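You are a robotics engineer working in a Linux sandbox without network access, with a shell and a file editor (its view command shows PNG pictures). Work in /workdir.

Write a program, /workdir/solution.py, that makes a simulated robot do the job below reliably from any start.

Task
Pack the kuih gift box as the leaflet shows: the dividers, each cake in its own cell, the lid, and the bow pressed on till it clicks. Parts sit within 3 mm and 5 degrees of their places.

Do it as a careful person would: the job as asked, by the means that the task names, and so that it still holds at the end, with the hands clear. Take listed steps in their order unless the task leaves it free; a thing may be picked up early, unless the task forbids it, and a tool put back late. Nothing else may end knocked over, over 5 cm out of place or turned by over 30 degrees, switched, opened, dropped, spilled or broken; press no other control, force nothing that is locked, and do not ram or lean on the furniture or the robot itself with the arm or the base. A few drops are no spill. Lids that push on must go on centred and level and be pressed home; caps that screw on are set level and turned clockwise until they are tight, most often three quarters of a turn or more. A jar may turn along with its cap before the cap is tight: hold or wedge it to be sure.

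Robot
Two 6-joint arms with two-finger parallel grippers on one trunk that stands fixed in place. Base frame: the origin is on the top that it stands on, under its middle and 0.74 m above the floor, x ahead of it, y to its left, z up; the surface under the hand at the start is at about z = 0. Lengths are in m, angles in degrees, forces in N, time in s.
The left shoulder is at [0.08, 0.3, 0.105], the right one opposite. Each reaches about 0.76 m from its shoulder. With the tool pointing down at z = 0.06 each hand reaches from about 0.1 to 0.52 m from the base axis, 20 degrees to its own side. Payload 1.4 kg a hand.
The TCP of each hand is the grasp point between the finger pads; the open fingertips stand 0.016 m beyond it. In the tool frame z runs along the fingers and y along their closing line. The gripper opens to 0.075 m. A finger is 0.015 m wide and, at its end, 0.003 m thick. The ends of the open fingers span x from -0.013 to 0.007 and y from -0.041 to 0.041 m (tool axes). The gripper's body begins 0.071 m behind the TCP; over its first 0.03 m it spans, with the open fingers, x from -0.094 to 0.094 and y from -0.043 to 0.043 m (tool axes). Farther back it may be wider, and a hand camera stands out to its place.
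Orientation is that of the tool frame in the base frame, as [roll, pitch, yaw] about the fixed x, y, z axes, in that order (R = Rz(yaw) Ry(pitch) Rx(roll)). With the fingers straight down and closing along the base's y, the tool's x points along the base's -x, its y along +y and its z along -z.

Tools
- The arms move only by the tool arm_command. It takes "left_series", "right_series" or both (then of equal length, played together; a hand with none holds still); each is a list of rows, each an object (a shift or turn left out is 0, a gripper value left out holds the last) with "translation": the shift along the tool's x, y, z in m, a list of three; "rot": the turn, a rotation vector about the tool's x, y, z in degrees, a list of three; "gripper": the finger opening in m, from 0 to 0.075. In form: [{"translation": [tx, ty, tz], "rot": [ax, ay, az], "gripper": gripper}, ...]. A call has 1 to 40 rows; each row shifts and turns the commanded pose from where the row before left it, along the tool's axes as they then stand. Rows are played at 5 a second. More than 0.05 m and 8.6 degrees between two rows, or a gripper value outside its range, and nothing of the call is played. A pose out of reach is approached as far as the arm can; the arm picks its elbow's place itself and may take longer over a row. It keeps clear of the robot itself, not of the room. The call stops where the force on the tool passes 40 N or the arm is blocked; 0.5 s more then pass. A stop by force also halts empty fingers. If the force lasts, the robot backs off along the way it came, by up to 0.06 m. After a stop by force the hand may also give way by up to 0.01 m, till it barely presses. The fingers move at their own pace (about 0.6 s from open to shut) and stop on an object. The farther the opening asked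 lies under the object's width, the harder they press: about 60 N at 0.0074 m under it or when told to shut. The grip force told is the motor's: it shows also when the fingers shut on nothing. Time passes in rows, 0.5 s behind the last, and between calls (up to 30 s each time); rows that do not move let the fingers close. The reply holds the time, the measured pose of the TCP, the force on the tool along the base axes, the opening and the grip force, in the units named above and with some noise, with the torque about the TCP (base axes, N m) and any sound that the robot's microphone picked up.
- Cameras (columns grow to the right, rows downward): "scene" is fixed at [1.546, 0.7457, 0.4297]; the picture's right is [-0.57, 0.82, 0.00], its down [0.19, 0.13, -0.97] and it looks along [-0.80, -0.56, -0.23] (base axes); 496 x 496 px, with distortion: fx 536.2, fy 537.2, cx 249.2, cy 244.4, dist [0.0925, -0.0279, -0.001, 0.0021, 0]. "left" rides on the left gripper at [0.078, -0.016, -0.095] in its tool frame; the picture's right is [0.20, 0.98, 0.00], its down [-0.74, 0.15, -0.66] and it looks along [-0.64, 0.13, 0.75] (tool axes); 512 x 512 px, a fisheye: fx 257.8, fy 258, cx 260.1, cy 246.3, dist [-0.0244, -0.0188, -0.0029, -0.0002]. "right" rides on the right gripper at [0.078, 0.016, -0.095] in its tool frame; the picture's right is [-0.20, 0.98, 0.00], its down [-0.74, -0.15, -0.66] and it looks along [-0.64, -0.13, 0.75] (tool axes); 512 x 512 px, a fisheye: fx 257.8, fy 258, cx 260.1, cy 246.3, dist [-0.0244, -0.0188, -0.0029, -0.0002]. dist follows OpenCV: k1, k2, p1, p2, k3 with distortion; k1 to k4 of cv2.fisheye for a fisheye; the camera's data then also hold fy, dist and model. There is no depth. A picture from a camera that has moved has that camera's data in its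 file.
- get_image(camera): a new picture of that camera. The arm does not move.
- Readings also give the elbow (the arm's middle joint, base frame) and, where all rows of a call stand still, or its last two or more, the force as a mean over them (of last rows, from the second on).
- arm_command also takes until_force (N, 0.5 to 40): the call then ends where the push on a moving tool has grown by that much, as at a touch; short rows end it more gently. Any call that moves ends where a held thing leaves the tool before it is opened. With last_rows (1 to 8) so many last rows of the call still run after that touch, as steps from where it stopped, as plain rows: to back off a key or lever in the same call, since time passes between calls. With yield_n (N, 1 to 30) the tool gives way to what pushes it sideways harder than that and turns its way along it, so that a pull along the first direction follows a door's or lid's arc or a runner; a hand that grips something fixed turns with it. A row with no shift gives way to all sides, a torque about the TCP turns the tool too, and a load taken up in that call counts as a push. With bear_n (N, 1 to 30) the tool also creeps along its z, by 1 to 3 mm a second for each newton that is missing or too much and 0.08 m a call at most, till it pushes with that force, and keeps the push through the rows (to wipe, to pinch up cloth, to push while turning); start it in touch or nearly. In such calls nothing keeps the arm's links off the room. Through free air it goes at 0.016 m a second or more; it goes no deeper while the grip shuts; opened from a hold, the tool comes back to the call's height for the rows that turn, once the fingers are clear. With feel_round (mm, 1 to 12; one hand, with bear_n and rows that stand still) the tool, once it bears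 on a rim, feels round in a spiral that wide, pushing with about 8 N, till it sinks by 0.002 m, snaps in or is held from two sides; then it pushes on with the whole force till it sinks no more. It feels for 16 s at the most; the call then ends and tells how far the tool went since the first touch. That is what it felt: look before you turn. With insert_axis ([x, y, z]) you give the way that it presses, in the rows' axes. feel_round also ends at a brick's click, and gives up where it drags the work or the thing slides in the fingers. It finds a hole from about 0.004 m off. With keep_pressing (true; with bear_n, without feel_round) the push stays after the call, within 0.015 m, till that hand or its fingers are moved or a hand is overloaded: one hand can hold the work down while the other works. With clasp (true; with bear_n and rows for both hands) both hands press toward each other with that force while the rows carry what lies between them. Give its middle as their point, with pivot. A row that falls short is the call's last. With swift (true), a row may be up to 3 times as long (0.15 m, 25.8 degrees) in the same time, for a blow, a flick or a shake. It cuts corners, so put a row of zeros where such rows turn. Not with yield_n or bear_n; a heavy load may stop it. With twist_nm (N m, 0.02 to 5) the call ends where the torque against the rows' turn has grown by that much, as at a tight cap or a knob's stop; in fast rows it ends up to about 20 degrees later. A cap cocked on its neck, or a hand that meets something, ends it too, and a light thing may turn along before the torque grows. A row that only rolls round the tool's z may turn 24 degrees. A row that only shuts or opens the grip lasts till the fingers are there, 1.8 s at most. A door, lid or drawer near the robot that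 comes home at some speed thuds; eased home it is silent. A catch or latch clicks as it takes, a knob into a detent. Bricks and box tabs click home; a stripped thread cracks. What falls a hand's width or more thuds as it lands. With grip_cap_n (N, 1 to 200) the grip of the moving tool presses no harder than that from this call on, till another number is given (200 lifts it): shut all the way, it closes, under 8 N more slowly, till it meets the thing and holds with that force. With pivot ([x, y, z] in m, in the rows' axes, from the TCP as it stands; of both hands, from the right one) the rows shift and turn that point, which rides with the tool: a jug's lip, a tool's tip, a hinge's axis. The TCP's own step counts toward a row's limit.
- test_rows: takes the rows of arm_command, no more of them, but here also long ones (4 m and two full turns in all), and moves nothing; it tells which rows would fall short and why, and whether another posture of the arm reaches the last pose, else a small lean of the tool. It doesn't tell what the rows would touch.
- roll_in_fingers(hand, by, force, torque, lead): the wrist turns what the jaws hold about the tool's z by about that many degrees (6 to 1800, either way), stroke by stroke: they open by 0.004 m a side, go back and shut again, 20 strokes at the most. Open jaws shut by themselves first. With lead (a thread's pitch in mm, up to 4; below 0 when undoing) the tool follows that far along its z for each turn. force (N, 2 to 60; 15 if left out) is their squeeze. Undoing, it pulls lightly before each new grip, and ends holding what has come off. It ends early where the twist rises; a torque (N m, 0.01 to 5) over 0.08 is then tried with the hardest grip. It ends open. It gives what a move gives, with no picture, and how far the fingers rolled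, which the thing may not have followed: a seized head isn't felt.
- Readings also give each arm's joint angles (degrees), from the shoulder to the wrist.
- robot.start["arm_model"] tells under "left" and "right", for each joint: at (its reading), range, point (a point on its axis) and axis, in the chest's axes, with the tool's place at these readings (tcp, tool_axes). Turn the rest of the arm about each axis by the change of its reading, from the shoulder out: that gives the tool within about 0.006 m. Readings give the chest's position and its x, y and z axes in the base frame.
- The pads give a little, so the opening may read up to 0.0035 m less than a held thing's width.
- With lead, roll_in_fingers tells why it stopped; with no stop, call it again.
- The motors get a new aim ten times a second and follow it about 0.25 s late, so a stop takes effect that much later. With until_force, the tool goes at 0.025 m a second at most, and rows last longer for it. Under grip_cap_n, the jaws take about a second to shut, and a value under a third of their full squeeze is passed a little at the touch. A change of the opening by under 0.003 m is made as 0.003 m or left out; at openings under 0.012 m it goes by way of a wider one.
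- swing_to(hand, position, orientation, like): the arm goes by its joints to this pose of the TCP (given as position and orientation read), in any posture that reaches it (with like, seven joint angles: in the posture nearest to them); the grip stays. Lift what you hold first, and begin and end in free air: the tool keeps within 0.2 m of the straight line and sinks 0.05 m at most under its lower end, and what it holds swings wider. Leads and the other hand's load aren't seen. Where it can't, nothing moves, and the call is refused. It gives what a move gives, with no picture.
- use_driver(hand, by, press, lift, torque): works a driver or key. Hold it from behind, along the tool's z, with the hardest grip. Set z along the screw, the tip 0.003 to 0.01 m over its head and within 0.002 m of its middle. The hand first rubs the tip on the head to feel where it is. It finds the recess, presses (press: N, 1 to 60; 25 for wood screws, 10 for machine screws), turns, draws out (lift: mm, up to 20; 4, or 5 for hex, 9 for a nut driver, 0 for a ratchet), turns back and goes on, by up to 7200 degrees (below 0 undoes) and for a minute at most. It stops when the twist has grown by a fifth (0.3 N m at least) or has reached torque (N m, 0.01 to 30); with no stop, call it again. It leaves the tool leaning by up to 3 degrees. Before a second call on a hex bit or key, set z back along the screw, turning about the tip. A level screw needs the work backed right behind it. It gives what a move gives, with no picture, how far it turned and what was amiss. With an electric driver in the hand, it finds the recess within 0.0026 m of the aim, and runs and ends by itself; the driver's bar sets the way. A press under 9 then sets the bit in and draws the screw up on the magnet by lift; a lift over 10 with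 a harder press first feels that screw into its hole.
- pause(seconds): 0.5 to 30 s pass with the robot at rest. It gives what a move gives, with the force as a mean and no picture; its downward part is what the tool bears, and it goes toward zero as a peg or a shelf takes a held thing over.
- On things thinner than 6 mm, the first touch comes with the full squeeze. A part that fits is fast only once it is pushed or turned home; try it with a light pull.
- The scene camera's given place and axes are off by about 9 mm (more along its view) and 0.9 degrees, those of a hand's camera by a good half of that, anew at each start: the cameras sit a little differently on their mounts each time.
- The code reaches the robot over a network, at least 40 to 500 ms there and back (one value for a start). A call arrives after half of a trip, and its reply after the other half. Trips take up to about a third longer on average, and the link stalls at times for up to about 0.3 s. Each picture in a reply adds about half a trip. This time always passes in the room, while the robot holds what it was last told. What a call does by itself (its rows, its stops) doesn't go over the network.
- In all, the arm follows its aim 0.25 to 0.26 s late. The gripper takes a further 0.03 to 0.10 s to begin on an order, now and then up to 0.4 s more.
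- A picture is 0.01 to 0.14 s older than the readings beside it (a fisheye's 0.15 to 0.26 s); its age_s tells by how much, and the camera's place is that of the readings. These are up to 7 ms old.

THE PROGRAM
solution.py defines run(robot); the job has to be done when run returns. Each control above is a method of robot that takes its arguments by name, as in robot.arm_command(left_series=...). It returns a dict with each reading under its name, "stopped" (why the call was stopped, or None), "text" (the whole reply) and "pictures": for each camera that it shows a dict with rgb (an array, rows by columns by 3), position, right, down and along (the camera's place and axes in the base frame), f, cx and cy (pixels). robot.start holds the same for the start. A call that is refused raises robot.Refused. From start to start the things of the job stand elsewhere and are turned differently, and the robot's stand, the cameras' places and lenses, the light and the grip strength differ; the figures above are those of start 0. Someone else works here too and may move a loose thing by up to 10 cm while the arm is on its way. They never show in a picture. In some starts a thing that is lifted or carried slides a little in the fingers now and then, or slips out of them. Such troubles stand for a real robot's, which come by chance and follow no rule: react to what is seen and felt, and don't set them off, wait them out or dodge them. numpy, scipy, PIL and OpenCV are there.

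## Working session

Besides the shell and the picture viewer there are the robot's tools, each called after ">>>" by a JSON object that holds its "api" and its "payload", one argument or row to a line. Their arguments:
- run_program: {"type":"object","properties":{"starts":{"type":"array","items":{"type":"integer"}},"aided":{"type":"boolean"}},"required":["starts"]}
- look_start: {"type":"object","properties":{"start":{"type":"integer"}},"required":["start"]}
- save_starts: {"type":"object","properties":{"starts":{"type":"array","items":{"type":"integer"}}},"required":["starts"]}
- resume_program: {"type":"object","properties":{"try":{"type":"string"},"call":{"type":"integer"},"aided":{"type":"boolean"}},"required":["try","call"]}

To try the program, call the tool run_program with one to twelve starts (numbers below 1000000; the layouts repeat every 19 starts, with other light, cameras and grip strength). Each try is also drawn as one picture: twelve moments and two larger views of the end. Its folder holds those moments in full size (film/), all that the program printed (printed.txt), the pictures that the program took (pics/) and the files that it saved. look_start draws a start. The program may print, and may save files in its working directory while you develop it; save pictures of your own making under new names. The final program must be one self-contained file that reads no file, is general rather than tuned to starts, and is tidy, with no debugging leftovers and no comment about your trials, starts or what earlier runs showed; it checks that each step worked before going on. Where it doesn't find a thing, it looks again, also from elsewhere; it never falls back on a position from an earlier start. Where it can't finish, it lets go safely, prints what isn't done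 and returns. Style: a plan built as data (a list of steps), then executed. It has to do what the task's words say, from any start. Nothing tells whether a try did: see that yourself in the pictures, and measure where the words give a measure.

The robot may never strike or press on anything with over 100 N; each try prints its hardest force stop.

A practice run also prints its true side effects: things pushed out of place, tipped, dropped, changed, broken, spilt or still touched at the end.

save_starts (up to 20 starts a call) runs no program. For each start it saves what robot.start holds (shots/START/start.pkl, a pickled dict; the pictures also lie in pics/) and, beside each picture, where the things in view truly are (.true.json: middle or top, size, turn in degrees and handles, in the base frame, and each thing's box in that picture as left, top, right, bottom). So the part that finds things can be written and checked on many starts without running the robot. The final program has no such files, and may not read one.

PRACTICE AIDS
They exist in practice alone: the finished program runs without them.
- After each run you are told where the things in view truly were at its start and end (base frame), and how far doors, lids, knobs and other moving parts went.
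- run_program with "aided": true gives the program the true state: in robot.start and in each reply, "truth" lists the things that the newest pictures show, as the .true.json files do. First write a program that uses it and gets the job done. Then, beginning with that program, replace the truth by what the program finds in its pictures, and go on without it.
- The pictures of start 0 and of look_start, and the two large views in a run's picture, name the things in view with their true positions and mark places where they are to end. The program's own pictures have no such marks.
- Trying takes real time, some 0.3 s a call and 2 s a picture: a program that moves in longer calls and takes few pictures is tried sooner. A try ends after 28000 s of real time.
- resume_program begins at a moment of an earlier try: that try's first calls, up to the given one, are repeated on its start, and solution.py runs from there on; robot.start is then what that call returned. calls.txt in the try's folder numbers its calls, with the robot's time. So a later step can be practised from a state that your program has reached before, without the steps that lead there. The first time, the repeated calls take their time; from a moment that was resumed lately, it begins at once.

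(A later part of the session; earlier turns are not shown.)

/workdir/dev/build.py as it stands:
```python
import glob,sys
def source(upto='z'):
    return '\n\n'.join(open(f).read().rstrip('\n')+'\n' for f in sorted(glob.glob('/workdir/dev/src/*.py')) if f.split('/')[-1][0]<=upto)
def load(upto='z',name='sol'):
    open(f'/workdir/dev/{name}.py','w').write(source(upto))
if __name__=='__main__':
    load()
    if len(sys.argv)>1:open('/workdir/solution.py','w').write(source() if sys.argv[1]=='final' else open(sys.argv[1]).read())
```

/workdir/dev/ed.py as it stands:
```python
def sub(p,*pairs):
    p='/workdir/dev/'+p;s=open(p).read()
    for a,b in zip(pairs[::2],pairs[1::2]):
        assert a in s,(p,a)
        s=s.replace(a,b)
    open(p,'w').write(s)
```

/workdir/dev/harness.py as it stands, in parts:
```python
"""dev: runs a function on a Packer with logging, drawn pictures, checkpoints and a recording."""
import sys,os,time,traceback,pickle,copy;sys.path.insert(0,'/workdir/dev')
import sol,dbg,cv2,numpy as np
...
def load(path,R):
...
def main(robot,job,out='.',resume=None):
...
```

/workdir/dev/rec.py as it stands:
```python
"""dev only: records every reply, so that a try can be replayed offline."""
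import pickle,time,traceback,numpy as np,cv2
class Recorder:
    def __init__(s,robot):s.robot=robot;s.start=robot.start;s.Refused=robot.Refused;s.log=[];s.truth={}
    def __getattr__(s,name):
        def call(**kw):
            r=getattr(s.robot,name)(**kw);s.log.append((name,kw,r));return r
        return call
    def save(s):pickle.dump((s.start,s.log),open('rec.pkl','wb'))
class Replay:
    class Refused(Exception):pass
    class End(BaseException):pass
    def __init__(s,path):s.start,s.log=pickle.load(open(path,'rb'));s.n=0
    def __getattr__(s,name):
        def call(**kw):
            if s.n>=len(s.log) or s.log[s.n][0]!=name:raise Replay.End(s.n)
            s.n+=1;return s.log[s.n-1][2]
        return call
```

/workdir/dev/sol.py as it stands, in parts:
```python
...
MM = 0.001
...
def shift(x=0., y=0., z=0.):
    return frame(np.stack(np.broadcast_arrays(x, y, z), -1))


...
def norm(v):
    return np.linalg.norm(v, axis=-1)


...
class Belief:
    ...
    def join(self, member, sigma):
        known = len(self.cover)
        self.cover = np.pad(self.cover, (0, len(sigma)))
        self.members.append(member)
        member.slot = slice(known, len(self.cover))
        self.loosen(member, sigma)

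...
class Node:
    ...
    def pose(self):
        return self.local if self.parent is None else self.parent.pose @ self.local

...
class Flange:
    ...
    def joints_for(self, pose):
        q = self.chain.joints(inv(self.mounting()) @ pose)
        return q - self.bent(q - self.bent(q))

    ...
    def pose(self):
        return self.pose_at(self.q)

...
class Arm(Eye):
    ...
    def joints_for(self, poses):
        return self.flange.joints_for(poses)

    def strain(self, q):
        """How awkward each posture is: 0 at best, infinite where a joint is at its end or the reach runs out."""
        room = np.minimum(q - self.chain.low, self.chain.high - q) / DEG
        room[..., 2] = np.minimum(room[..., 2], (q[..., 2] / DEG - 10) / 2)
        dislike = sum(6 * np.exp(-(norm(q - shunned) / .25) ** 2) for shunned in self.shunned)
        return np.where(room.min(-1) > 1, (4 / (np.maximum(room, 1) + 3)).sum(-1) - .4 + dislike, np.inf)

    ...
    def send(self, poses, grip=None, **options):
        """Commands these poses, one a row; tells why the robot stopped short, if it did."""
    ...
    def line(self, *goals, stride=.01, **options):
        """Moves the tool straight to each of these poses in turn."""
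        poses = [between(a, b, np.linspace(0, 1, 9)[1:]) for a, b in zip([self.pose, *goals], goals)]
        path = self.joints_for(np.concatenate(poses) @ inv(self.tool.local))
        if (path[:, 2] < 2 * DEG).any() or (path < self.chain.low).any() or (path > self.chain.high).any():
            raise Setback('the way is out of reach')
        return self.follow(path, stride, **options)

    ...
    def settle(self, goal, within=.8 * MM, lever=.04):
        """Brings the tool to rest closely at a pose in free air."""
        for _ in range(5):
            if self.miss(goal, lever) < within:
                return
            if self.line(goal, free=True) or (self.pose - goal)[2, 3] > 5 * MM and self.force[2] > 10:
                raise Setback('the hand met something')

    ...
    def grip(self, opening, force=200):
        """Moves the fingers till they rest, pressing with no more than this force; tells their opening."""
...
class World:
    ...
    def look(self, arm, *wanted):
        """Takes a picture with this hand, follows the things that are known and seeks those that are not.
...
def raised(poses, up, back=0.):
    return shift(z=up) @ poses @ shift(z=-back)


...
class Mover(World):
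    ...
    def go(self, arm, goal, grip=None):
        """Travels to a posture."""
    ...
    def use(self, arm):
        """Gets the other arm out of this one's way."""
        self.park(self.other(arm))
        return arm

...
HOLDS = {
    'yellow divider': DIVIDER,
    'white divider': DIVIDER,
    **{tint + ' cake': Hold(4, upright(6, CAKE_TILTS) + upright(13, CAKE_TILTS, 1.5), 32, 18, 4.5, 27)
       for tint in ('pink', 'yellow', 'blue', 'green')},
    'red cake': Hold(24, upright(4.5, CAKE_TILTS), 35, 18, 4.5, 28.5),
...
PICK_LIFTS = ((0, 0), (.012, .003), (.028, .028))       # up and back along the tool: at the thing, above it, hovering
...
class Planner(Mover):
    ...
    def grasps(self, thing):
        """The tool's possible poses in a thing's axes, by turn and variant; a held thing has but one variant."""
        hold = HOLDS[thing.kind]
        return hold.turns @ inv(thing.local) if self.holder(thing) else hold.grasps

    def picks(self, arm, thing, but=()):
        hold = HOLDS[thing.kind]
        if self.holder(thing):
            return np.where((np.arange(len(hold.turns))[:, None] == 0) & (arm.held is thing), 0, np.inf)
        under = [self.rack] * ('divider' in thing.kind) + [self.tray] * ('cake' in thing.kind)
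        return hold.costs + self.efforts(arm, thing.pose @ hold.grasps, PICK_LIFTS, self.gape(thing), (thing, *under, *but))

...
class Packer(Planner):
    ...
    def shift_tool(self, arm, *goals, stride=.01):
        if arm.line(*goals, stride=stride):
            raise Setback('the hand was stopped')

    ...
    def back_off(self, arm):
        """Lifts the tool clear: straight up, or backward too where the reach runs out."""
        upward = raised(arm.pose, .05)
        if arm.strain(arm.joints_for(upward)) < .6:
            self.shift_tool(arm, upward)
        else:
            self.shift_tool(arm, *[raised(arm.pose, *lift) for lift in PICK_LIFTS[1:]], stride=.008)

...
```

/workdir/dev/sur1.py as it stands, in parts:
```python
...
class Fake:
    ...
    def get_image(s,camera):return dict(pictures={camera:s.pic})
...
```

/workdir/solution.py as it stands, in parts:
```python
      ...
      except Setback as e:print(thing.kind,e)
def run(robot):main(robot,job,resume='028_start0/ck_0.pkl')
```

```bash
cd /workdir/dev && cat > xg.py <<'E'
import sys;sys.path.insert(0,'/workdir/dev')
from harness import *
VAR=[(4,1.3),(12,1.3),(3,.7)]
def job(W):
    cakes=[t for t in W.things if t.family=='cake']
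    for t in W.things:t.seen=t.seen or -2
    for i,thing in enumerate(cakes):
      try:
        hold=HOLDS[thing.kind];c=[(W.picks(a,thing),a) for a in W.arms];p,arm=min(c,key=lambda x:x[0].min());grasp=hold.grasps[np.unravel_index(p.argmin(),p.shape)]
        pre,sq=VAR[i%3];out=[];sq+=1.*('red' in thing.kind)
        def note(r):out.append('%.0f/%.0f%s'%(arm.opening*1e4-200,arm.squeeze*10,'!' if r else ''))
        W.go(W.use(arm), arm.joints_for(raised(thing.pose @ grasp, *PICK_LIFTS[-1])), grip=hold.width + hold.spare)
        W.look(arm, thing)
        W.shift_tool(arm, raised(thing.pose @ grasp, *PICK_LIFTS[1]))
        arm.settle(thing.pose @ grasp, MM * (1 + arm.strain(arm.q)))
        p=arm.pose
        for rep in range(20):
            arm.send(arm.aim[None],grip=hold.width+(pre+rep%5/4)*MM,grip_cap_n=200)
            note(arm.send(arm.aim[None].repeat(2,0),grip=hold.width-sq*MM,grip_cap_n=200))
        arm.grip(hold.width+hold.spare)
        W.back_off(arm)
        print(pre,sq,thing.kind[:3],*out)
      except Setback as e:print(thing.kind,e)
def run(robot):main(robot,job,resume='028_start0/ck_0.pkl')
E
python3 build.py xg.py
```

```text
(no output)
```

>>> {"api": "resume_program", "payload": {
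  "try": "028_start0",
  "call": 22,
  "aided": true
}}

```text
start 0: the program ran to its end; ended at 557 s after 422 calls; force stops 0; side effects: kuih piece0 broken; kuih piece2 broken; kuih piece4 broken; kuih piece6 broken; picture: runs/038_start0/film.png
truly, at the start (base frame, m): gift box middle [0.498, -0.01, 0.019], turned 57.0 degrees; yellow divider middle [0.761, 0.117, 0.017], turned 171.0 degrees; yellow divider middle [0.756, 0.085, 0.017], turned 171.0 degrees; white divider middle [0.751, 0.054, 0.017], turned 171.0 degrees; white divider middle [0.747, 0.022, 0.017], turned 171.0 degrees; yellow tapioca cake middle [0.202, 0.043, 0.018], turned 179.0 degrees; pink layer cake middle [0.263, 0.113, 0.018], turned -174.0 degrees; blue rice cake middle [0.136, 0.038, 0.018], turned -178.0 degrees; green rice cake middle [0.268, 0.048, 0.018], turned -171.0 degrees; red bean cake middle [0.131, 0.104, 0.017], turned -175.0 degrees; green rice cake middle [0.272, -0.018, 0.018], turned -179.0 degrees; blue rice cake middle [0.141, -0.028, 0.018], turned -172.0 degrees; pink layer cake middle [0.197, 0.109, 0.018], turned -176.0 degrees; yellow tapioca cake middle [0.207, -0.023, 0.018], turned -180.0 degrees; clear lid middle [0.78, -0.131, 0.016], turned -177.0 degrees; ribbon bow middle [0.137, -0.168, 0.018], turned -165.0 degrees
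truly, at the end (base frame, m): gift box middle [0.498, -0.01, 0.019], turned 57.0 degrees; yellow divider middle [0.761, 0.117, 0.017], turned 171.0 degrees; yellow divider middle [0.756, 0.085, 0.017], turned 171.0 degrees; white divider middle [0.751, 0.054, 0.017], turned 171.0 degrees; white divider middle [0.747, 0.022, 0.017], turned 171.0 degrees; yellow tapioca cake middle [0.201, 0.043, 0.018], turned 179.0 degrees; pink layer cake middle [0.263, 0.113, 0.018], turned -174.0 degrees; blue rice cake middle [0.136, 0.039, 0.018], turned -178.0 degrees; green rice cake middle [0.268, 0.047, 0.018], turned -171.0 degrees; red bean cake middle [0.13, 0.106, 0.017], turned 172.0 degrees; green rice cake middle [0.272, -0.018, 0.018], turned -180.0 degrees; blue rice cake middle [0.14, -0.028, 0.018], turned -173.0 degrees; pink layer cake middle [0.197, 0.108, 0.018], turned -176.0 degrees; yellow tapioca cake middle [0.205, -0.023, 0.018], turned 180.0 degrees; clear lid middle [0.78, -0.131, 0.016], turned -177.0 degrees; ribbon bow middle [0.137, -0.168, 0.018], turned -165.0 degrees
4 2.3 red 130/5 110/10 126/12! 126/1 126/1 126/1 126/0 126/1 126/0 126/0 126/0 126/1 126/0 126/0 126/2 126/1 126/2 126/0 126/0 126/0
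12 1.3 pin 107/6 107/1 107/0 107/0 107/0 107/1 107/1 107/0 107/0 107/0 107/1 107/1 107/0 107/0 107/0 107/1 107/1 107/0 107/1 107/2
3 0.7 yel 114/8 114/9 117/13 123/1 114/13 114/21 117/14 120/0 114/14 114/7 110/0 110/1 110/2 110/1 110/1 110/0 110/0 110/0 110/0 110/1
4 1.3 blu 107/18 107/0 107/1 107/0 107/1 107/1 107/2 107/1 107/0 107/0 107/0 107/0 107/1 107/0 107/1 107/1 107/1 107/1 107/0 107/2
12 1.3 gre 120/0 107/0 107/0 107/0 107/0 107/1 107/2 107/0 107/0 107/0 107/0 107/0 107/1 107/0 107/1 107/1 107/1 107/1 107/1 107/2
3 0.7 pin 110/1 110/1 110/0 110/1 110/0 110/0 110/1 110/1 110/0 110/1 110/0 110/0 110/1 110/0 110/2 110/0 110/1 110/1 110/0 110/0
4 1.3 yel 88/32 117/4 104/1 104/1 104/0 104/1 104/1 104/0 104/1 104/0 104/0 104/2 104/0 104/2 104/2 104/1 104/1 104/0 104/0 104/0
12 1.3 blu 107/7 107/11 110/6 107/0 107/0 107/1 107/1 107/0 107/0 107/0 107/0 107/0 107/0 107/0 107/1 107/1 107/1 107/0 107/1 107/0
3 0.7 gre 94/33 117/28 123/0 117/31 114/30 117/24 114/29 117/25 123/0 94/31! 117/31 114/35 117/34 123/1 117/37 114/35 117/27 123/1 117/23 123/1
real 373s cpu 8s looks 18 calls 444
```

```bash
cd /workdir/dev && cat > xg.py <<'E'
import sys;sys.path.insert(0,'/workdir/dev')
from harness import *
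VAR=[(7.8,2),(3,2),(1,2)]
def job(W):
    cakes=[t for t in W.things if t.family=='cake']
    for t in W.things:t.seen=t.seen or -2
    for i,thing in enumerate(cakes):
      try:
        hold=HOLDS[thing.kind];c=[(W.picks(a,thing),a) for a in W.arms];p,arm=min(c,key=lambda x:x[0].min());grasp=hold.grasps[np.unravel_index(p.argmin(),p.shape)]
        cap,sq=VAR[i%3];out=[];sq+=.4*('red' in thing.kind)
        def note(r):return '%.0f/%.0f%s'%(arm.opening*1e4-200,arm.squeeze*10,'!' if r else '')
        def z():return min(arm.reply['truth'],key=lambda t:norm(np.array(t['centre'][:2])-arm.pose[:2,3]))['centre'][2]-arm.pose[2,3]
        W.go(W.use(arm), arm.joints_for(raised(thing.pose @ grasp, *PICK_LIFTS[-1])), grip=hold.width + hold.spare)
        W.look(arm, thing)
        W.shift_tool(arm, raised(thing.pose @ grasp, *PICK_LIFTS[1]))
        arm.settle(thing.pose @ grasp, MM * (1 + arm.strain(arm.q)))
        p=arm.pose;dead=0
        for rep in range(16):
            arm.send(arm.aim[None].repeat(2,0),grip=hold.width+(6+rep%5/2)*MM,grip_cap_n=200)
            a=note(arm.send(arm.aim[None].repeat(6,0),grip=hold.width-sq*MM,grip_cap_n=cap));z0=z()
            dead=dead+1 if arm.squeeze<.35 else 0
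            if dead>2:break
            up=raised(p,.007)
            r=arm.line(up,shift(.005)@up,up,shift(0,.005)@up,up,stride=.005)
            b=note(r);dz=(z()-z0)*1e3
            out.append(a+('>'+b if r or abs(dz)>1.8 or arm.squeeze>2.4 else '')+('v%.0f'%-dz if abs(dz)>1.8 else ''))
            arm.line(p)
        arm.grip(hold.width+hold.spare)
        W.back_off(arm)
        print(cap,sq,thing.kind[:3],*out)
      except Setback as e:print(thing.kind,e)
def run(robot):main(robot,job,resume='028_start0/ck_0.pkl')
E
python3 build.py xg.py
```

```text
(no output)
```

>>> {"api": "resume_program", "payload": {
  "try": "028_start0",
  "call": 22,
  "aided": true
}}

```text
start 0: the program ran to its end; ended at 990 s after 559 calls; force stops 0; side effects: kuih piece0 broken; kuih piece4 broken; kuih piece6 broken; kuih piece8 broken; picture: runs/039_start0/film.png
truly, at the start (base frame, m): gift box middle [0.498, -0.01, 0.019], turned 57.0 degrees; yellow divider middle [0.761, 0.117, 0.017], turned 171.0 degrees; yellow divider middle [0.756, 0.085, 0.017], turned 171.0 degrees; white divider middle [0.751, 0.054, 0.017], turned 171.0 degrees; white divider middle [0.747, 0.022, 0.017], turned 171.0 degrees; yellow tapioca cake middle [0.202, 0.043, 0.018], turned 179.0 degrees; pink layer cake middle [0.263, 0.113, 0.018], turned -174.0 degrees; blue rice cake middle [0.136, 0.038, 0.018], turned -178.0 degrees; green rice cake middle [0.268, 0.048, 0.018], turned -171.0 degrees; red bean cake middle [0.131, 0.104, 0.017], turned -175.0 degrees; green rice cake middle [0.272, -0.018, 0.018], turned -179.0 degrees; blue rice cake middle [0.141, -0.028, 0.018], turned -172.0 degrees; pink layer cake middle [0.197, 0.109, 0.018], turned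 -176.0 degrees; yellow tapioca cake middle [0.207, -0.023, 0.018], turned -180.0 degrees; clear lid middle [0.78, -0.131, 0.016], turned -177.0 degrees; ribbon bow middle [0.137, -0.168, 0.018], turned -165.0 degrees
truly, at the end (base frame, m): gift box middle [0.498, -0.01, 0.019], turned 57.0 degrees; yellow divider middle [0.761, 0.117, 0.017], turned 171.0 degrees; yellow divider middle [0.756, 0.085, 0.017], turned 171.0 degrees; white divider middle [0.751, 0.054, 0.017], turned 171.0 degrees; white divider middle [0.747, 0.022, 0.017], turned 171.0 degrees; yellow tapioca cake middle [0.204, 0.041, 0.018], turned 179.0 degrees; pink layer cake middle [0.264, 0.109, 0.018], turned -173.0 degrees; blue rice cake middle [0.14, 0.04, 0.018], turned -178.0 degrees; green rice cake middle [0.268, 0.037, 0.018], turned -171.0 degrees; red bean cake middle [0.132, 0.106, 0.017], turned 174.0 degrees; green rice cake middle [0.272, -0.016, 0.018], turned -179.0 degrees; blue rice cake middle [0.142, -0.027, 0.018], turned -172.0 degrees; pink layer cake middle [0.198, 0.107, 0.018], turned -175.0 degrees; yellow tapioca cake middle [0.206, -0.021, 0.018], turned -180.0 degrees; clear lid middle [0.78, -0.131, 0.016], turned -177.0 degrees; ribbon bow middle [0.137, -0.168, 0.018], turned -165.0 degrees
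7.8 2.4 red 114/12 117/11 120/12! 123/12! 114/12 117/16 126/11! 120/12 139/4 126/4!>126/1v7 117/0>117/1v6 117/0>117/0v7
3 2.0 pin 85/25 98/15 94/30 94/25 85/19 94/17>98/25 91/12 104/13>104/26v2 94/17 101/19>101/14! 85/23>85/27 101/15! 94/22 98/18>98/30 101/15!>101/11! 107/16!
1 2.0 yel 94/14 104/6!>110/28 98/13 98/13! 101/12! 104/8! 82/21! 94/13 98/9 107/8>114/33 104/5 98/10 107/2!>98/2! 98/1>98/0v7
7.8 2.0 blu 88/13 104/22>104/28 104/1>104/1v7 104/1>104/1v9
3 2.0 gre 82/26 88/26 98/8 101/10!>101/11v2 101/6 88/25! 94/14 94/12 85/27 91/35 85/19 88/12 94/18 94/17 98/10 82/25
1 2.0 pin 117/21>117/30 117/21>120/25 94/15 94/10 98/9 114/9>114/26 117/17 120/12 114/23>114/29 107/14>107/28 120/30>120/27 91/20 94/14 98/18>101/33 101/27>101/26v2 117/32>117/26
7.8 2.0 yel 91/14 94/12 94/12 98/20 98/15! 88/14 88/17 91/12 104/1>104/0v7 104/0>104/1v8
3 2.0 blu 88/12 94/17 94/8 98/8>101/30 101/13!>104/26 88/22 91/18 94/20 94/14 98/13 82/25 88/17 101/10! 94/12 98/14 91/13
1 2.0 gre 117/22 101/36 120/8 104/25>101/17v2 107/30>107/15v2 110/6>114/26 114/13>117/33 101/30 101/18>104/21! 107/23>107/30 110/16 94/19>94/26 98/28 110/15>110/27 110/17 117/28
real 955s cpu 8s looks 18 calls 581
```

```bash
cd /workdir/dev && cat > xh.py <<'E'
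import sys;sys.path.insert(0,'/workdir/dev')
from harness import *
def job(W):
    arm=W.arms[0];out={}
    for rep in range(140):
        n=1+rep%4 if rep<80 else 3+rep%2
        arm.send(arm.aim[None],grip=.044,grip_cap_n=3);w0=arm.opening
        arm.send(np.array([arm.aim@shift(.002*((k+1)%2)*(-1)**(rep//4)) for k in range(n)]),grip=.034,grip_cap_n=3)
        out.setdefault(n,[]).append(round(arm.opening*1e4));out.setdefault(0,[]).append(round(w0*1e4))
    import collections
    for n in out:print(n,dict(sorted(collections.Counter(out[n]).items())))
def run(robot):main(robot,job,resume='028_start0/ck_0.pkl')
E
python3 build.py xh.py
```

```text
(no output)
```

>>> {"api": "resume_program", "payload": {
  "try": "028_start0",
  "call": 22,
  "aided": true
}}

```text
start 0: the program ran to its end; ended at 343 s after 280 calls; force stops 0; side effects: none; picture: runs/040_start0/film.png
truly, at the start (base frame, m): gift box middle [0.498, -0.01, 0.019], turned 57.0 degrees; yellow divider middle [0.761, 0.117, 0.017], turned 171.0 degrees; yellow divider middle [0.756, 0.085, 0.017], turned 171.0 degrees; white divider middle [0.751, 0.054, 0.017], turned 171.0 degrees; white divider middle [0.747, 0.022, 0.017], turned 171.0 degrees; yellow tapioca cake middle [0.202, 0.043, 0.018], turned 179.0 degrees; pink layer cake middle [0.263, 0.113, 0.018], turned -174.0 degrees; blue rice cake middle [0.136, 0.038, 0.018], turned -178.0 degrees; green rice cake middle [0.268, 0.048, 0.018], turned -171.0 degrees; red bean cake middle [0.131, 0.104, 0.017], turned -175.0 degrees; green rice cake middle [0.272, -0.018, 0.018], turned -179.0 degrees; blue rice cake middle [0.141, -0.028, 0.018], turned -172.0 degrees; pink layer cake middle [0.197, 0.109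, 0.018], turned -176.0 degrees; yellow tapioca cake middle [0.207, -0.023, 0.018], turned -180.0 degrees; clear lid middle [0.78, -0.131, 0.016], turned -177.0 degrees; ribbon bow middle [0.137, -0.168, 0.018], turned -165.0 degrees
truly, at the end (base frame, m): gift box middle [0.498, -0.01, 0.019], turned 57.0 degrees; yellow divider middle [0.761, 0.117, 0.017], turned 171.0 degrees; yellow divider middle [0.756, 0.085, 0.017], turned 171.0 degrees; white divider middle [0.751, 0.054, 0.017], turned 171.0 degrees; white divider middle [0.747, 0.022, 0.017], turned 171.0 degrees; yellow tapioca cake middle [0.202, 0.043, 0.018], turned 179.0 degrees; pink layer cake middle [0.263, 0.113, 0.018], turned -174.0 degrees; blue rice cake middle [0.136, 0.038, 0.018], turned -178.0 degrees; green rice cake middle [0.268, 0.048, 0.018], turned -171.0 degrees; red bean cake middle [0.131, 0.104, 0.017], turned -175.0 degrees; green rice cake middle [0.272, -0.018, 0.018], turned -179.0 degrees; blue rice cake middle [0.141, -0.028, 0.018], turned -172.0 degrees; pink layer cake middle [0.197, 0.109, 0.018], turned -176.0 degrees; yellow tapioca cake middle [0.207, -0.023, 0.018], turned -180.0 degrees; clear lid middle [0.78, -0.131, 0.016], turned -177.0 degrees; ribbon bow middle [0.137, -0.168, 0.018], turned -165.0 degrees
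1 {326: 1, 336: 15, 346: 4}
0 {435: 49, 438: 90, 448: 1}
2 {336: 14, 339: 1, 346: 5}
3 {336: 36, 339: 1, 346: 12, 349: 1}
4 {336: 30, 339: 1, 346: 19}
real 204s cpu 1s looks 9 calls 302
```

```bash
cd /workdir/dev && cat > xg.py <<'E'
import sys;sys.path.insert(0,'/workdir/dev')
from harness import *
PRE=[5,5.5,6,6.5,7,7.5];CAP=3;SQ=2.5
def job(W):
    cakes=[t for t in W.things if t.family=='cake'];rows=[]
    for t in W.things:t.seen=t.seen or -2
    for i,thing in enumerate(cakes):
      try:
        hold=HOLDS[thing.kind];c=[(W.picks(a,thing),a) for a in W.arms];p,arm=min(c,key=lambda x:x[0].min());grasp=hold.grasps[np.unravel_index(p.argmin(),p.shape)]
        sq=SQ+.6*('red' in thing.kind)
        W.go(W.use(arm), arm.joints_for(raised(thing.pose @ grasp, *PICK_LIFTS[-1])), grip=hold.width + hold.spare)
        W.look(arm, thing)
        W.shift_tool(arm, raised(thing.pose @ grasp, *PICK_LIFTS[1]))
        arm.settle(thing.pose @ grasp, MM * (1 + arm.strain(arm.q)))
        dead=0;mine=[]
        for rep in range(48):
            pre=PRE[(rep+i)%len(PRE)]
            arm.send(arm.aim[None],grip=hold.width+pre*MM,grip_cap_n=CAP);w0=arm.opening
            r=arm.send(arm.aim[None].repeat(3,0),grip=hold.width-sq*MM,grip_cap_n=CAP)
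            mine.append((i,rep,pre,round((w0-hold.width)*1e3,1),round((hold.width-arm.opening)*1e3,1),arm.squeeze,int(bool(r))))
            dead=dead+1 if arm.squeeze<.35 else 0
            if dead>2:break
        arm.grip(hold.width+hold.spare,CAP)
        W.back_off(arm);rows+=mine
        print(thing.kind[:3],arm.side[0],len(mine),*([m[2:] for m in mine[-5:-1]] if dead>2 else []))
      except Setback as e:print(thing.kind,e)
    np.save('rows.npy',np.array(rows))
def run(robot):main(robot,job,resume='028_start0/ck_0.pkl')
E
python3 build.py xg.py
```

```text
(no output)
```

>>> {"api": "resume_program", "payload": {
  "try": "028_start0",
  "call": 22,
  "aided": true
}}

```text
start 0: the program ran to its end; ended at 864 s after 626 calls; force stops 0; side effects: kuih piece0 broken; kuih piece2 broken; kuih piece3 broken; kuih piece4 broken; kuih piece5 broken; kuih piece6 broken; picture: runs/041_start0/film.png
truly, at the start (base frame, m): gift box middle [0.498, -0.01, 0.019], turned 57.0 degrees; yellow divider middle [0.761, 0.117, 0.017], turned 171.0 degrees; yellow divider middle [0.756, 0.085, 0.017], turned 171.0 degrees; white divider middle [0.751, 0.054, 0.017], turned 171.0 degrees; white divider middle [0.747, 0.022, 0.017], turned 171.0 degrees; yellow tapioca cake middle [0.202, 0.043, 0.018], turned 179.0 degrees; pink layer cake middle [0.263, 0.113, 0.018], turned -174.0 degrees; blue rice cake middle [0.136, 0.038, 0.018], turned -178.0 degrees; green rice cake middle [0.268, 0.048, 0.018], turned -171.0 degrees; red bean cake middle [0.131, 0.104, 0.017], turned -175.0 degrees; green rice cake middle [0.272, -0.018, 0.018], turned -179.0 degrees; blue rice cake middle [0.141, -0.028, 0.018], turned -172.0 degrees; pink layer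 cake middle [0.197, 0.109, 0.018], turned -176.0 degrees; yellow tapioca cake middle [0.207, -0.023, 0.018], turned -180.0 degrees; clear lid middle [0.78, -0.131, 0.016], turned -177.0 degrees; ribbon bow middle [0.137, -0.168, 0.018], turned -165.0 degrees
truly, at the end (base frame, m): gift box middle [0.498, -0.01, 0.019], turned 57.0 degrees; yellow divider middle [0.761, 0.117, 0.017], turned 171.0 degrees; yellow divider middle [0.756, 0.085, 0.017], turned 171.0 degrees; white divider middle [0.751, 0.054, 0.017], turned 171.0 degrees; white divider middle [0.747, 0.022, 0.017], turned 171.0 degrees; yellow tapioca cake middle [0.202, 0.043, 0.018], turned 179.0 degrees; pink layer cake middle [0.263, 0.113, 0.018], turned -174.0 degrees; blue rice cake middle [0.136, 0.039, 0.018], turned -178.0 degrees; green rice cake middle [0.268, 0.047, 0.018], turned -171.0 degrees; red bean cake middle [0.129, 0.106, 0.017], turned 171.0 degrees; green rice cake middle [0.273, -0.019, 0.018], turned 179.0 degrees; blue rice cake middle [0.14, -0.028, 0.018], turned -172.0 degrees; pink layer cake middle [0.198, 0.107, 0.018], turned -176.0 degrees; yellow tapioca cake middle [0.207, -0.023, 0.018], turned 180.0 degrees; clear lid middle [0.78, -0.131, 0.016], turned -177.0 degrees; ribbon bow middle [0.137, -0.168, 0.018], turned -165.0 degrees
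red l 11 (5, 4.7, 5.6, 3.7, 1) (5.5, 5.3, 7.8, 4.9, 1) (6, 6.0, 4.0, 0.1, 0) (6.5, 6.9, 3.0, 0.1, 0)
pin l 48
yel r 21 (5, 4.8, 2.6, 0.0, 1) (5.5, 5.8, 4.2, 1.8, 0) (6, 5.8, 3.8, 0.3, 0) (6.5, 7.0, 2.9, 0.1, 0)
blu l 24 (7, 6.7, 2.2, 0.0, 0) (7.5, 7.7, 4.2, 0.6, 0) (5, 4.8, 2.2, 0.1, 0) (5.5, 5.8, 4.2, 0.3, 0)
gre r 27 (6, 6.4, 3.2, 2.0, 0) (6.5, 6.7, 9.0, 4.8, 1) (7, 6.7, 3.2, 0.0, 0) (7.5, 7.7, 2.2, 0.1, 0)
pin l 48
yel l 15 (7, 6.7, 2.2, 0.0, 1) (7.5, 7.7, 3.8, 1.0, 0) (5, 5.1, 1.9, 0.1, 0) (5.5, 5.1, 1.9, 0.0, 0)
blu l 47 (5.5, 5.8, 3.2, 0.1, 0) (6, 5.8, 4.2, 1.0, 0) (6.5, 7.0, 3.2, 0.2, 0) (7, 7.0, 3.2, 0.1, 0)
gre l 32 (7.5, 7.4, 3.8, 2.5, 0) (5, 5.1, 3.5, 2.5, 0) (5.5, 5.4, 1.6, 0.0, 0) (6, 6.4, 2.6, 0.0, 0)
real 813s cpu 7s looks 18 calls 648
```

```bash
cd /workdir/runs && python3 - <<'E'
import pickle,numpy as np,collections
s,l=pickle.load(open('040_start0/rec.pkl','rb'))
d=collections.defaultdict(list)
for a,b in zip(l,l[1:]):
    rows=b[1]['left_series'];d[len(rows),rows[0]['gripper']].append(b[2]['time']-a[2]['time'])
for k,v in d.items():print(k,np.percentile(v,[0,25,50,75,100]).round(2))
R=np.load('041_start0/rows.npy')
print('stops',R[:,6].mean())
for i in range(9):
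    r=R[R[:,0]==i];law=r[:,5]-.62*r[:,4]
    k=len(r) if len(r)==48 else max(0,len(r)-8)
    print(i,'stops',[(int(x[1]),x[4],x[5]) for x in r if x[6]].__repr__().replace('np.float64',''))
    if len(r)<48:print('    ',' '.join('%d:%.1f/%.1f%s'%(x[1],x[4],x[5],'!'*int(x[6])) for x in r[k:]))
E
```

```text
(1, 0.034) [0.8 0.8 1.2 1.3 1.3]
(1, 0.044) [0.8 0.9 1.  1.  1.3]
(2, 0.034) [0.9 1.  1.  1.  1.1]
(3, 0.034) [1.1  1.13 1.2  1.2  1.4 ]
(4, 0.034) [1.3 1.4 1.4 1.4 1.5]
stops 0.2271062271062271
0 stops [(0, (5.6), (3.1)), (1, (4.0), (0.9)), (2, (3.6), (1.9)), (3, (3.3), (1.2)), (4, (3.0), (0.6)), (5, (5.6), (3.1)), (6, (5.6), (3.7)), (7, (7.8), (4.9))]
     3:3.3/1.2! 4:3.0/0.6! 5:5.6/3.1! 6:5.6/3.7! 7:7.8/4.9! 8:4.0/0.1 9:3.0/0.1 10:3.0/0.0
1 stops [(0, (4.2), (2.9)), (19, (2.6), (1.3)), (28, (2.6), (0.9)), (30, (4.2), (2.2)), (34, (2.6), (1.4)), (40, (2.6), (1.4)), (46, (2.6), (1.3))]
2 stops [(5, (2.9), (3.1)), (9, (2.6), (1.0)), (16, (2.6), (0.0))]
     13:2.6/1.7 14:2.9/1.6 15:4.2/3.1 16:2.6/0.0! 17:4.2/1.8 18:3.8/0.3 19:2.9/0.1 20:2.9/0.0
3 stops [(0, (4.2), (2.3)), (2, (4.8), (3.3)), (5, (2.9), (2.7)), (9, (2.9), (11.1)), (11, (3.5), (7.7)), (12, (3.8), (2.1)), (13, (2.6), (1.2)), (15, (4.2), (2.6)), (16, (2.9), (1.6)), (17, (2.2), (0.6))]
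     16:2.9/1.6! 17:2.2/0.6! 18:2.2/0.1 19:2.2/0.0 20:4.2/0.6 21:2.2/0.1 22:4.2/0.3 23:4.2/0.1
4 stops [(0, (4.2), (2.7)), (3, (4.2), (2.5)), (5, (2.6), (1.4)), (7, (4.2), (2.6)), (9, (3.8), (2.2)), (12, (4.2), (2.1)), (14, (4.2), (2.9)), (19, (2.6), (1.4)), (23, (9.0), (4.8))]
     19:2.6/1.4! 20:2.2/1.0 21:3.8/1.9 22:3.2/2.0 23:9.0/4.8! 24:3.2/0.0 25:2.2/0.1 26:2.2/0.1
5 stops [(0, (3.8), (2.4)), (7, (3.2), (3.5)), (8, (1.6), (1.7)), (15, (2.6), (2.9)), (20, (3.8), (2.6)), (25, (4.2), (2.7)), (30, (3.5), (3.2)), (32, (2.6), (3.0)), (34, (2.6), (3.1)), (46, (2.6), (2.7))]
6 stops [(0, (4.5), (2.8)), (5, (4.2), (2.6)), (10, (2.2), (0.0))]
     7:3.8/2.7 8:3.5/1.8 9:2.2/1.0 10:2.2/0.0! 11:3.8/1.0 12:1.9/0.1 13:1.9/0.0 14:3.8/0.3
7 stops [(14, (2.6), (1.7)), (35, (4.2), (2.6)), (40, (2.2), (0.1))]
     39:2.2/1.4 40:2.2/0.1! 41:4.2/0.9 42:3.2/0.1 43:4.2/1.0 44:3.2/0.2 45:3.2/0.1 46:3.8/0.3
8 stops [(6, (2.6), (1.3)), (7, (2.9), (1.6)), (10, (4.5), (3.2)), (14, (4.2), (3.1)), (15, (4.5), (3.4)), (18, (1.6), (2.4)), (20, (2.6), (2.9)), (23, (4.2), (2.6)), (24, (2.9), (1.1))]
     24:2.9/1.1! 25:3.5/1.3 26:2.6/0.0 27:3.8/2.5 28:3.5/2.5 29:1.6/0.0 30:2.6/0.0 31:2.6/0.0
```

```bash
cd /workdir/dev && python3 - <<'E'
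from ed import sub
sub('xg.py',"PRE=[5,5.5,6,6.5,7,7.5]","PRE=[8,17,9,18,10,19]",
"            r=arm.send(arm.aim[None].repeat(3,0),grip=hold.width-sq*MM,grip_cap_n=CAP)\n",
"            r=arm.send(arm.aim[None].repeat(2,0),grip=hold.width-sq*MM,grip_cap_n=CAP)\n            arm.reply=W.robot.pause(seconds=.6 if pre<12 else 1.3);arm.opening=arm.reply[arm.side+'_width'];r=r or arm.reply['stopped']\n",
"range(48)","range(36)","arm.send(arm.aim[None],grip=hold.width+pre*MM","arm.send(arm.aim[None].repeat(1+(pre>12),0),grip=hold.width+pre*MM")
E
python3 build.py xg.py
```

```text
(no output)
```

>>> {"api": "resume_program", "payload": {
  "try": "028_start0",
  "call": 22,
  "aided": true
}}

```text
start 0: the program ran to its end; ended at 914 s after 571 calls; force stops 0; side effects: kuih piece0 broken; kuih piece1 broken; kuih piece2 broken; kuih piece3 broken; kuih piece4 broken; kuih piece5 broken; picture: runs/042_start0/film.png
truly, at the start (base frame, m): gift box middle [0.498, -0.01, 0.019], turned 57.0 degrees; yellow divider middle [0.761, 0.117, 0.017], turned 171.0 degrees; yellow divider middle [0.756, 0.085, 0.017], turned 171.0 degrees; white divider middle [0.751, 0.054, 0.017], turned 171.0 degrees; white divider middle [0.747, 0.022, 0.017], turned 171.0 degrees; yellow tapioca cake middle [0.202, 0.043, 0.018], turned 179.0 degrees; pink layer cake middle [0.263, 0.113, 0.018], turned -174.0 degrees; blue rice cake middle [0.136, 0.038, 0.018], turned -178.0 degrees; green rice cake middle [0.268, 0.048, 0.018], turned -171.0 degrees; red bean cake middle [0.131, 0.104, 0.017], turned -175.0 degrees; green rice cake middle [0.272, -0.018, 0.018], turned -179.0 degrees; blue rice cake middle [0.141, -0.028, 0.018], turned -172.0 degrees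; pink layer cake middle [0.197, 0.109, 0.018], turned -176.0 degrees; yellow tapioca cake middle [0.207, -0.023, 0.018], turned -180.0 degrees; clear lid middle [0.78, -0.131, 0.016], turned -177.0 degrees; ribbon bow middle [0.137, -0.168, 0.018], turned -165.0 degrees
truly, at the end (base frame, m): gift box middle [0.498, -0.01, 0.019], turned 57.0 degrees; yellow divider middle [0.761, 0.117, 0.017], turned 171.0 degrees; yellow divider middle [0.756, 0.085, 0.017], turned 171.0 degrees; white divider middle [0.751, 0.054, 0.017], turned 171.0 degrees; white divider middle [0.747, 0.022, 0.017], turned 171.0 degrees; yellow tapioca cake middle [0.201, 0.043, 0.018], turned 179.0 degrees; pink layer cake middle [0.263, 0.113, 0.018], turned -174.0 degrees; blue rice cake middle [0.136, 0.039, 0.018], turned -178.0 degrees; green rice cake middle [0.268, 0.046, 0.018], turned -171.0 degrees; red bean cake middle [0.132, 0.105, 0.017], turned -176.0 degrees; green rice cake middle [0.271, -0.019, 0.018], turned -179.0 degrees; blue rice cake middle [0.14, -0.028, 0.018], turned -172.0 degrees; pink layer cake middle [0.197, 0.108, 0.018], turned -176.0 degrees; yellow tapioca cake middle [0.205, -0.023, 0.018], turned -180.0 degrees; clear lid middle [0.78, -0.131, 0.016], turned -177.0 degrees; ribbon bow middle [0.137, -0.168, 0.018], turned -165.0 degrees
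red l 22 (19, 18.8, 3.3, 0.9, 1) (8, 7.9, 10.4, 15.3, 1) (17, 16.5, 2.4, 0.1, 0) (9, 9.5, 2.4, 0.1, 0)
pin l 27 (19, 19.5, 4.2, 2.3, 0) (8, 8.0, 3.8, 0.7, 0) (17, 17.0, 1.9, 0.0, 0) (9, 9.0, 2.9, 0.1, 0)
yel r 34 (17, 16.6, 2.6, 0.1, 0) (9, 8.6, 4.2, 0.9, 0) (18, 17.6, 3.2, 0.0, 0) (10, 9.6, 2.2, 0.0, 0)
blu l 16 (9, 8.6, 3.5, 0.2, 0) (18, 17.6, 4.2, 0.6, 0) (10, 9.6, 3.2, 0.0, 0) (19, 18.6, 2.2, 0.1, 0)
gre r 10 (18, 18.2, 2.6, 1.6, 0) (10, 10.2, 3.8, 2.8, 1) (19, 18.9, 2.2, 0.1, 1) (8, 7.7, 2.2, 0.1, 0)
pin l 11 (19, 19.2, 2.6, 1.5, 0) (8, 7.7, 10.2, 10.5, 0) (17, 17.3, 1.6, 0.1, 0) (9, 9.3, 3.5, 0.1, 0)
yel l 10 (19, 18.6, 2.9, 2.5, 1) (8, 8.3, 1.9, 2.7, 1) (17, 17.0, 2.6, 0.1, 1) (9, 9.3, 3.5, 0.1, 0)
blu l 8 (10, 10.2, 2.6, 2.1, 0) (19, 19.5, 2.2, 2.1, 0) (8, 7.7, 1.9, 0.0, 1) (17, 17.0, 3.8, 0.2, 0)
gre l 32 (19, 19.5, 2.2, 2.2, 0) (8, 7.7, 0.6, 2.5, 0) (17, 17.0, 2.9, 0.2, 0) (9, 9.0, 2.9, 0.1, 0)
real 794s cpu 7s looks 18 calls 593
```

```bash
cd /workdir/runs && python3 - <<'E'
import pickle,numpy as np,collections
s,l=pickle.load(open('042_start0/rec.pkl','rb'))
T=[];side='left'
for i,(nm,kw,r) in enumerate(l):
    if nm=='arm_command':side='left' if 'left_series' in kw else 'right'
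    if nm=='pause':
        c=l[i-1][2];o=l[i-2][2]
        T.append((i,o[side+'_width']*1e3,c['time']-o['time'],c[side+'_width']*1e3,c[side+'_grip_force'],(c['stopped'] or '')[:17],r['time']-c['time'],kw['seconds'],r[side+'_width']*1e3,r[side+'_grip_force'],(r['stopped'] or '')[:30],l[i-1][1][side+'_series'][0]['gripper']*1e3))
print(collections.Counter((bool(t[5]),bool(t[10])) for t in T))
def dead(t):return t[9]<.5*(t[11]+2.5-t[8])-.7 or t[9]>6
last=-9
for k,t in enumerate(T):
    if (dead(t) and t[0]-last>12) or k in(3,4,5,6,7,8):
        for u in T[k-1:k+1] if k>8 else [t]:print('%d pre %.1f | %.1fs %.1f/%.1f %s | %.1fs(%.1f) %.1f/%.1f %s | %.1f'%u)
        print() if k>8 else 0
    if dead(t):last=t[0]
E
```

```text
Counter({(False, False): 119, (True, False): 51})
16 pre 53.1 | 2.2s 31.7/1.3 stopped in row 2  | 1.8s(1.3) 31.7/0.9  | 31.9
19 pre 44.5 | 1.6s 31.7/1.2 stopped in row 2  | 1.2s(0.6) 31.7/1.0  | 31.9
22 pre 53.8 | 2.1s 32.0/1.1  | 1.9s(1.3) 32.0/1.0  | 31.9
25 pre 42.9 | 1.6s 29.8/3.0 stopped in row 2  | 1.1s(0.6) 32.6/3.3  | 31.9
28 pre 52.5 | 2.1s 31.7/1.0 stopped in row 2  | 1.9s(1.3) 31.7/1.1  | 31.9
31 pre 43.8 | 1.8s 31.4/1.7  | 1.2s(0.6) 31.4/1.5  | 31.9
58 pre 53.8 | 2.3s 29.4/3.4 stopped in row 2  | 1.9s(1.3) 31.7/0.9  | 31.9
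61 pre 42.9 | 1.6s 29.4/2.6 stopped in row 2  | 1.1s(0.6) 24.6/15.3  | 31.9

139 pre 50.6 | 2.2s 31.7/2.3  | 1.8s(1.3) 31.7/2.6  | 29.5
142 pre 41.9 | 1.4s 30.1/1.8  | 1.1s(0.6) 29.4/0.0  | 29.5

248 pre 51.2 | 2.1s 27.8/2.7 stopped in row 2  | 1.9s(1.3) 27.8/3.1  | 29.5
251 pre 39.7 | 1.4s 27.2/6.1 stopped in row 2  | 1.1s(0.6) 29.4/0.1  | 29.5

303 pre 40.3 | 1.4s 28.8/2.3 stopped in row 2  | 1.1s(0.6) 28.8/1.9  | 29.5
306 pre 48.6 | 2.5s 29.8/0.1 stopped in row 2  | 1.9s(1.3) 29.8/0.1  | 29.5

349 pre 42.2 | 1.6s 28.2/2.7 stopped in row 2  | 1.2s(0.6) 28.2/2.8  | 29.5
352 pre 50.9 | 2.1s 27.8/2.5 stopped in row 2  | 1.9s(1.3) 29.8/0.1  | 29.5

388 pre 51.2 | 2.2s 29.4/2.7  | 1.8s(1.3) 29.4/1.5  | 29.5
391 pre 39.7 | 1.6s 31.0/1.9  | 1.2s(0.6) 21.8/10.5  | 29.5

427 pre 40.3 | 1.8s 30.4/0.0 stopped in row 2  | 1.2s(0.6) 30.1/2.7  | 29.5
430 pre 49.0 | 2.1s 27.5/2.4 stopped in row 2  | 1.9s(1.3) 29.4/0.1  | 29.5

457 pre 51.5 | 2.1s 29.4/1.5  | 1.9s(1.3) 29.8/2.1  | 29.5
460 pre 39.7 | 1.5s 30.4/2.6 stopped in row 2  | 1.2s(0.6) 30.1/0.0  | 29.5

559 pre 39.7 | 1.4s 31.0/2.7  | 1.1s(0.6) 31.4/2.5  | 29.5
562 pre 49.0 | 2.0s 30.4/2.8  | 1.9s(1.3) 29.1/0.2  | 29.5
```

```bash
cd /workdir/dev && cat > xh.py <<'E'
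import sys;sys.path.insert(0,'/workdir/dev')
from harness import *
def job(W):
    cakes=[t for t in W.things if t.family=='cake'];rows=[]
    for t in W.things:t.seen=t.seen or -2
    for i,thing in enumerate(cakes[1:]):
        hold=HOLDS[thing.kind];c=[(W.picks(a,thing),a) for a in W.arms];p,arm=min(c,key=lambda x:x[0].min());grasp=hold.grasps[np.unravel_index(p.argmin(),p.shape)]
        if arm.side!='left':continue
        W.go(W.use(arm), arm.joints_for(raised(thing.pose @ grasp, *PICK_LIFTS[-1])), grip=hold.width + hold.spare)
        W.look(arm, thing)
        W.shift_tool(arm, raised(thing.pose @ grasp, *PICK_LIFTS[1]))
        arm.settle(thing.pose @ grasp, MM * (1 + arm.strain(arm.q)))
        aim=arm.aim
        for rep in range(6):
            arm.send((shift(z=.003)@aim)[None].repeat(2,0),grip=hold.width+(14+rep/2)*MM,grip_cap_n=3)
            arm.send(aim[None],grip=.0295,grip_cap_n=3);a=(arm.reply['time'],arm.opening,arm.squeeze)
            pics=[W.robot.robot.get_image(camera='left')['pictures']['left'] for _ in range(10)]
            arm.send((shift(z=.0025)@aim)[None]);b=(arm.reply['time'],arm.opening,arm.squeeze)
            rows.append((i,a,b,[p['rgb'] for p in pics],[p.get('age_s') for p in pics]))
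        arm.grip(hold.width+hold.spare,3)
        W.back_off(arm)
    pickle.dump(rows,open('rows.pkl','wb'))
def run(robot):main(robot,job,resume='028_start0/ck_0.pkl')
E
python3 build.py xh.py
```

```text
(no output)
```

>>> {"api": "resume_program", "payload": {
  "try": "028_start0",
  "call": 22,
  "aided": true
}}

```text
start 0: the program ran to its end; ended at 213 s after 421 calls; force stops 0; side effects: none; picture: runs/043_start0/film.png
truly, at the start (base frame, m): gift box middle [0.498, -0.01, 0.019], turned 57.0 degrees; yellow divider middle [0.761, 0.117, 0.017], turned 171.0 degrees; yellow divider middle [0.756, 0.085, 0.017], turned 171.0 degrees; white divider middle [0.751, 0.054, 0.017], turned 171.0 degrees; white divider middle [0.747, 0.022, 0.017], turned 171.0 degrees; yellow tapioca cake middle [0.202, 0.043, 0.018], turned 179.0 degrees; pink layer cake middle [0.263, 0.113, 0.018], turned -174.0 degrees; blue rice cake middle [0.136, 0.038, 0.018], turned -178.0 degrees; green rice cake middle [0.268, 0.048, 0.018], turned -171.0 degrees; red bean cake middle [0.131, 0.104, 0.017], turned -175.0 degrees; green rice cake middle [0.272, -0.018, 0.018], turned -179.0 degrees; blue rice cake middle [0.141, -0.028, 0.018], turned -172.0 degrees; pink layer cake middle [0.197, 0.109, 0.018], turned -176.0 degrees; yellow tapioca cake middle [0.207, -0.023, 0.018], turned -180.0 degrees; clear lid middle [0.78, -0.131, 0.016], turned -177.0 degrees; ribbon bow middle [0.137, -0.168, 0.018], turned -165.0 degrees
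truly, at the end (base frame, m): gift box middle [0.498, -0.01, 0.019], turned 57.0 degrees; yellow divider middle [0.761, 0.117, 0.017], turned 171.0 degrees; yellow divider middle [0.756, 0.085, 0.017], turned 171.0 degrees; white divider middle [0.751, 0.054, 0.017], turned 171.0 degrees; white divider middle [0.747, 0.022, 0.017], turned 171.0 degrees; yellow tapioca cake middle [0.2, 0.044, 0.018], turned 179.0 degrees; pink layer cake middle [0.261, 0.116, 0.018], turned -174.0 degrees; blue rice cake middle [0.136, 0.038, 0.018], turned -178.0 degrees; green rice cake middle [0.266, 0.049, 0.018], turned -171.0 degrees; red bean cake middle [0.131, 0.104, 0.017], turned -175.0 degrees; green rice cake middle [0.272, -0.018, 0.018], turned -179.0 degrees; blue rice cake middle [0.141, -0.027, 0.018], turned -172.0 degrees; pink layer cake middle [0.196, 0.111, 0.018], turned -176.0 degrees; yellow tapioca cake middle [0.207, -0.023, 0.018], turned -180.0 degrees; clear lid middle [0.78, -0.131, 0.016], turned -177.0 degrees; ribbon bow middle [0.137, -0.168, 0.018], turned -165.0 degrees
real 374s cpu 8s looks 14 calls 143
```

```bash
cd /workdir/dev && python3 - <<'E'
import pickle,numpy as np,cv2
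rows=pickle.load(open('../runs/043_start0/rows.pkl','rb'))
print(len(rows))
cv2.imwrite('v.png',cv2.resize(np.hstack([rows[1][3][k][100:340,150:390,::-1] for k in (0,2,9)]),None,fx=2,fy=2,interpolation=cv2.INTER_CUBIC))
E
```

```text
30
```

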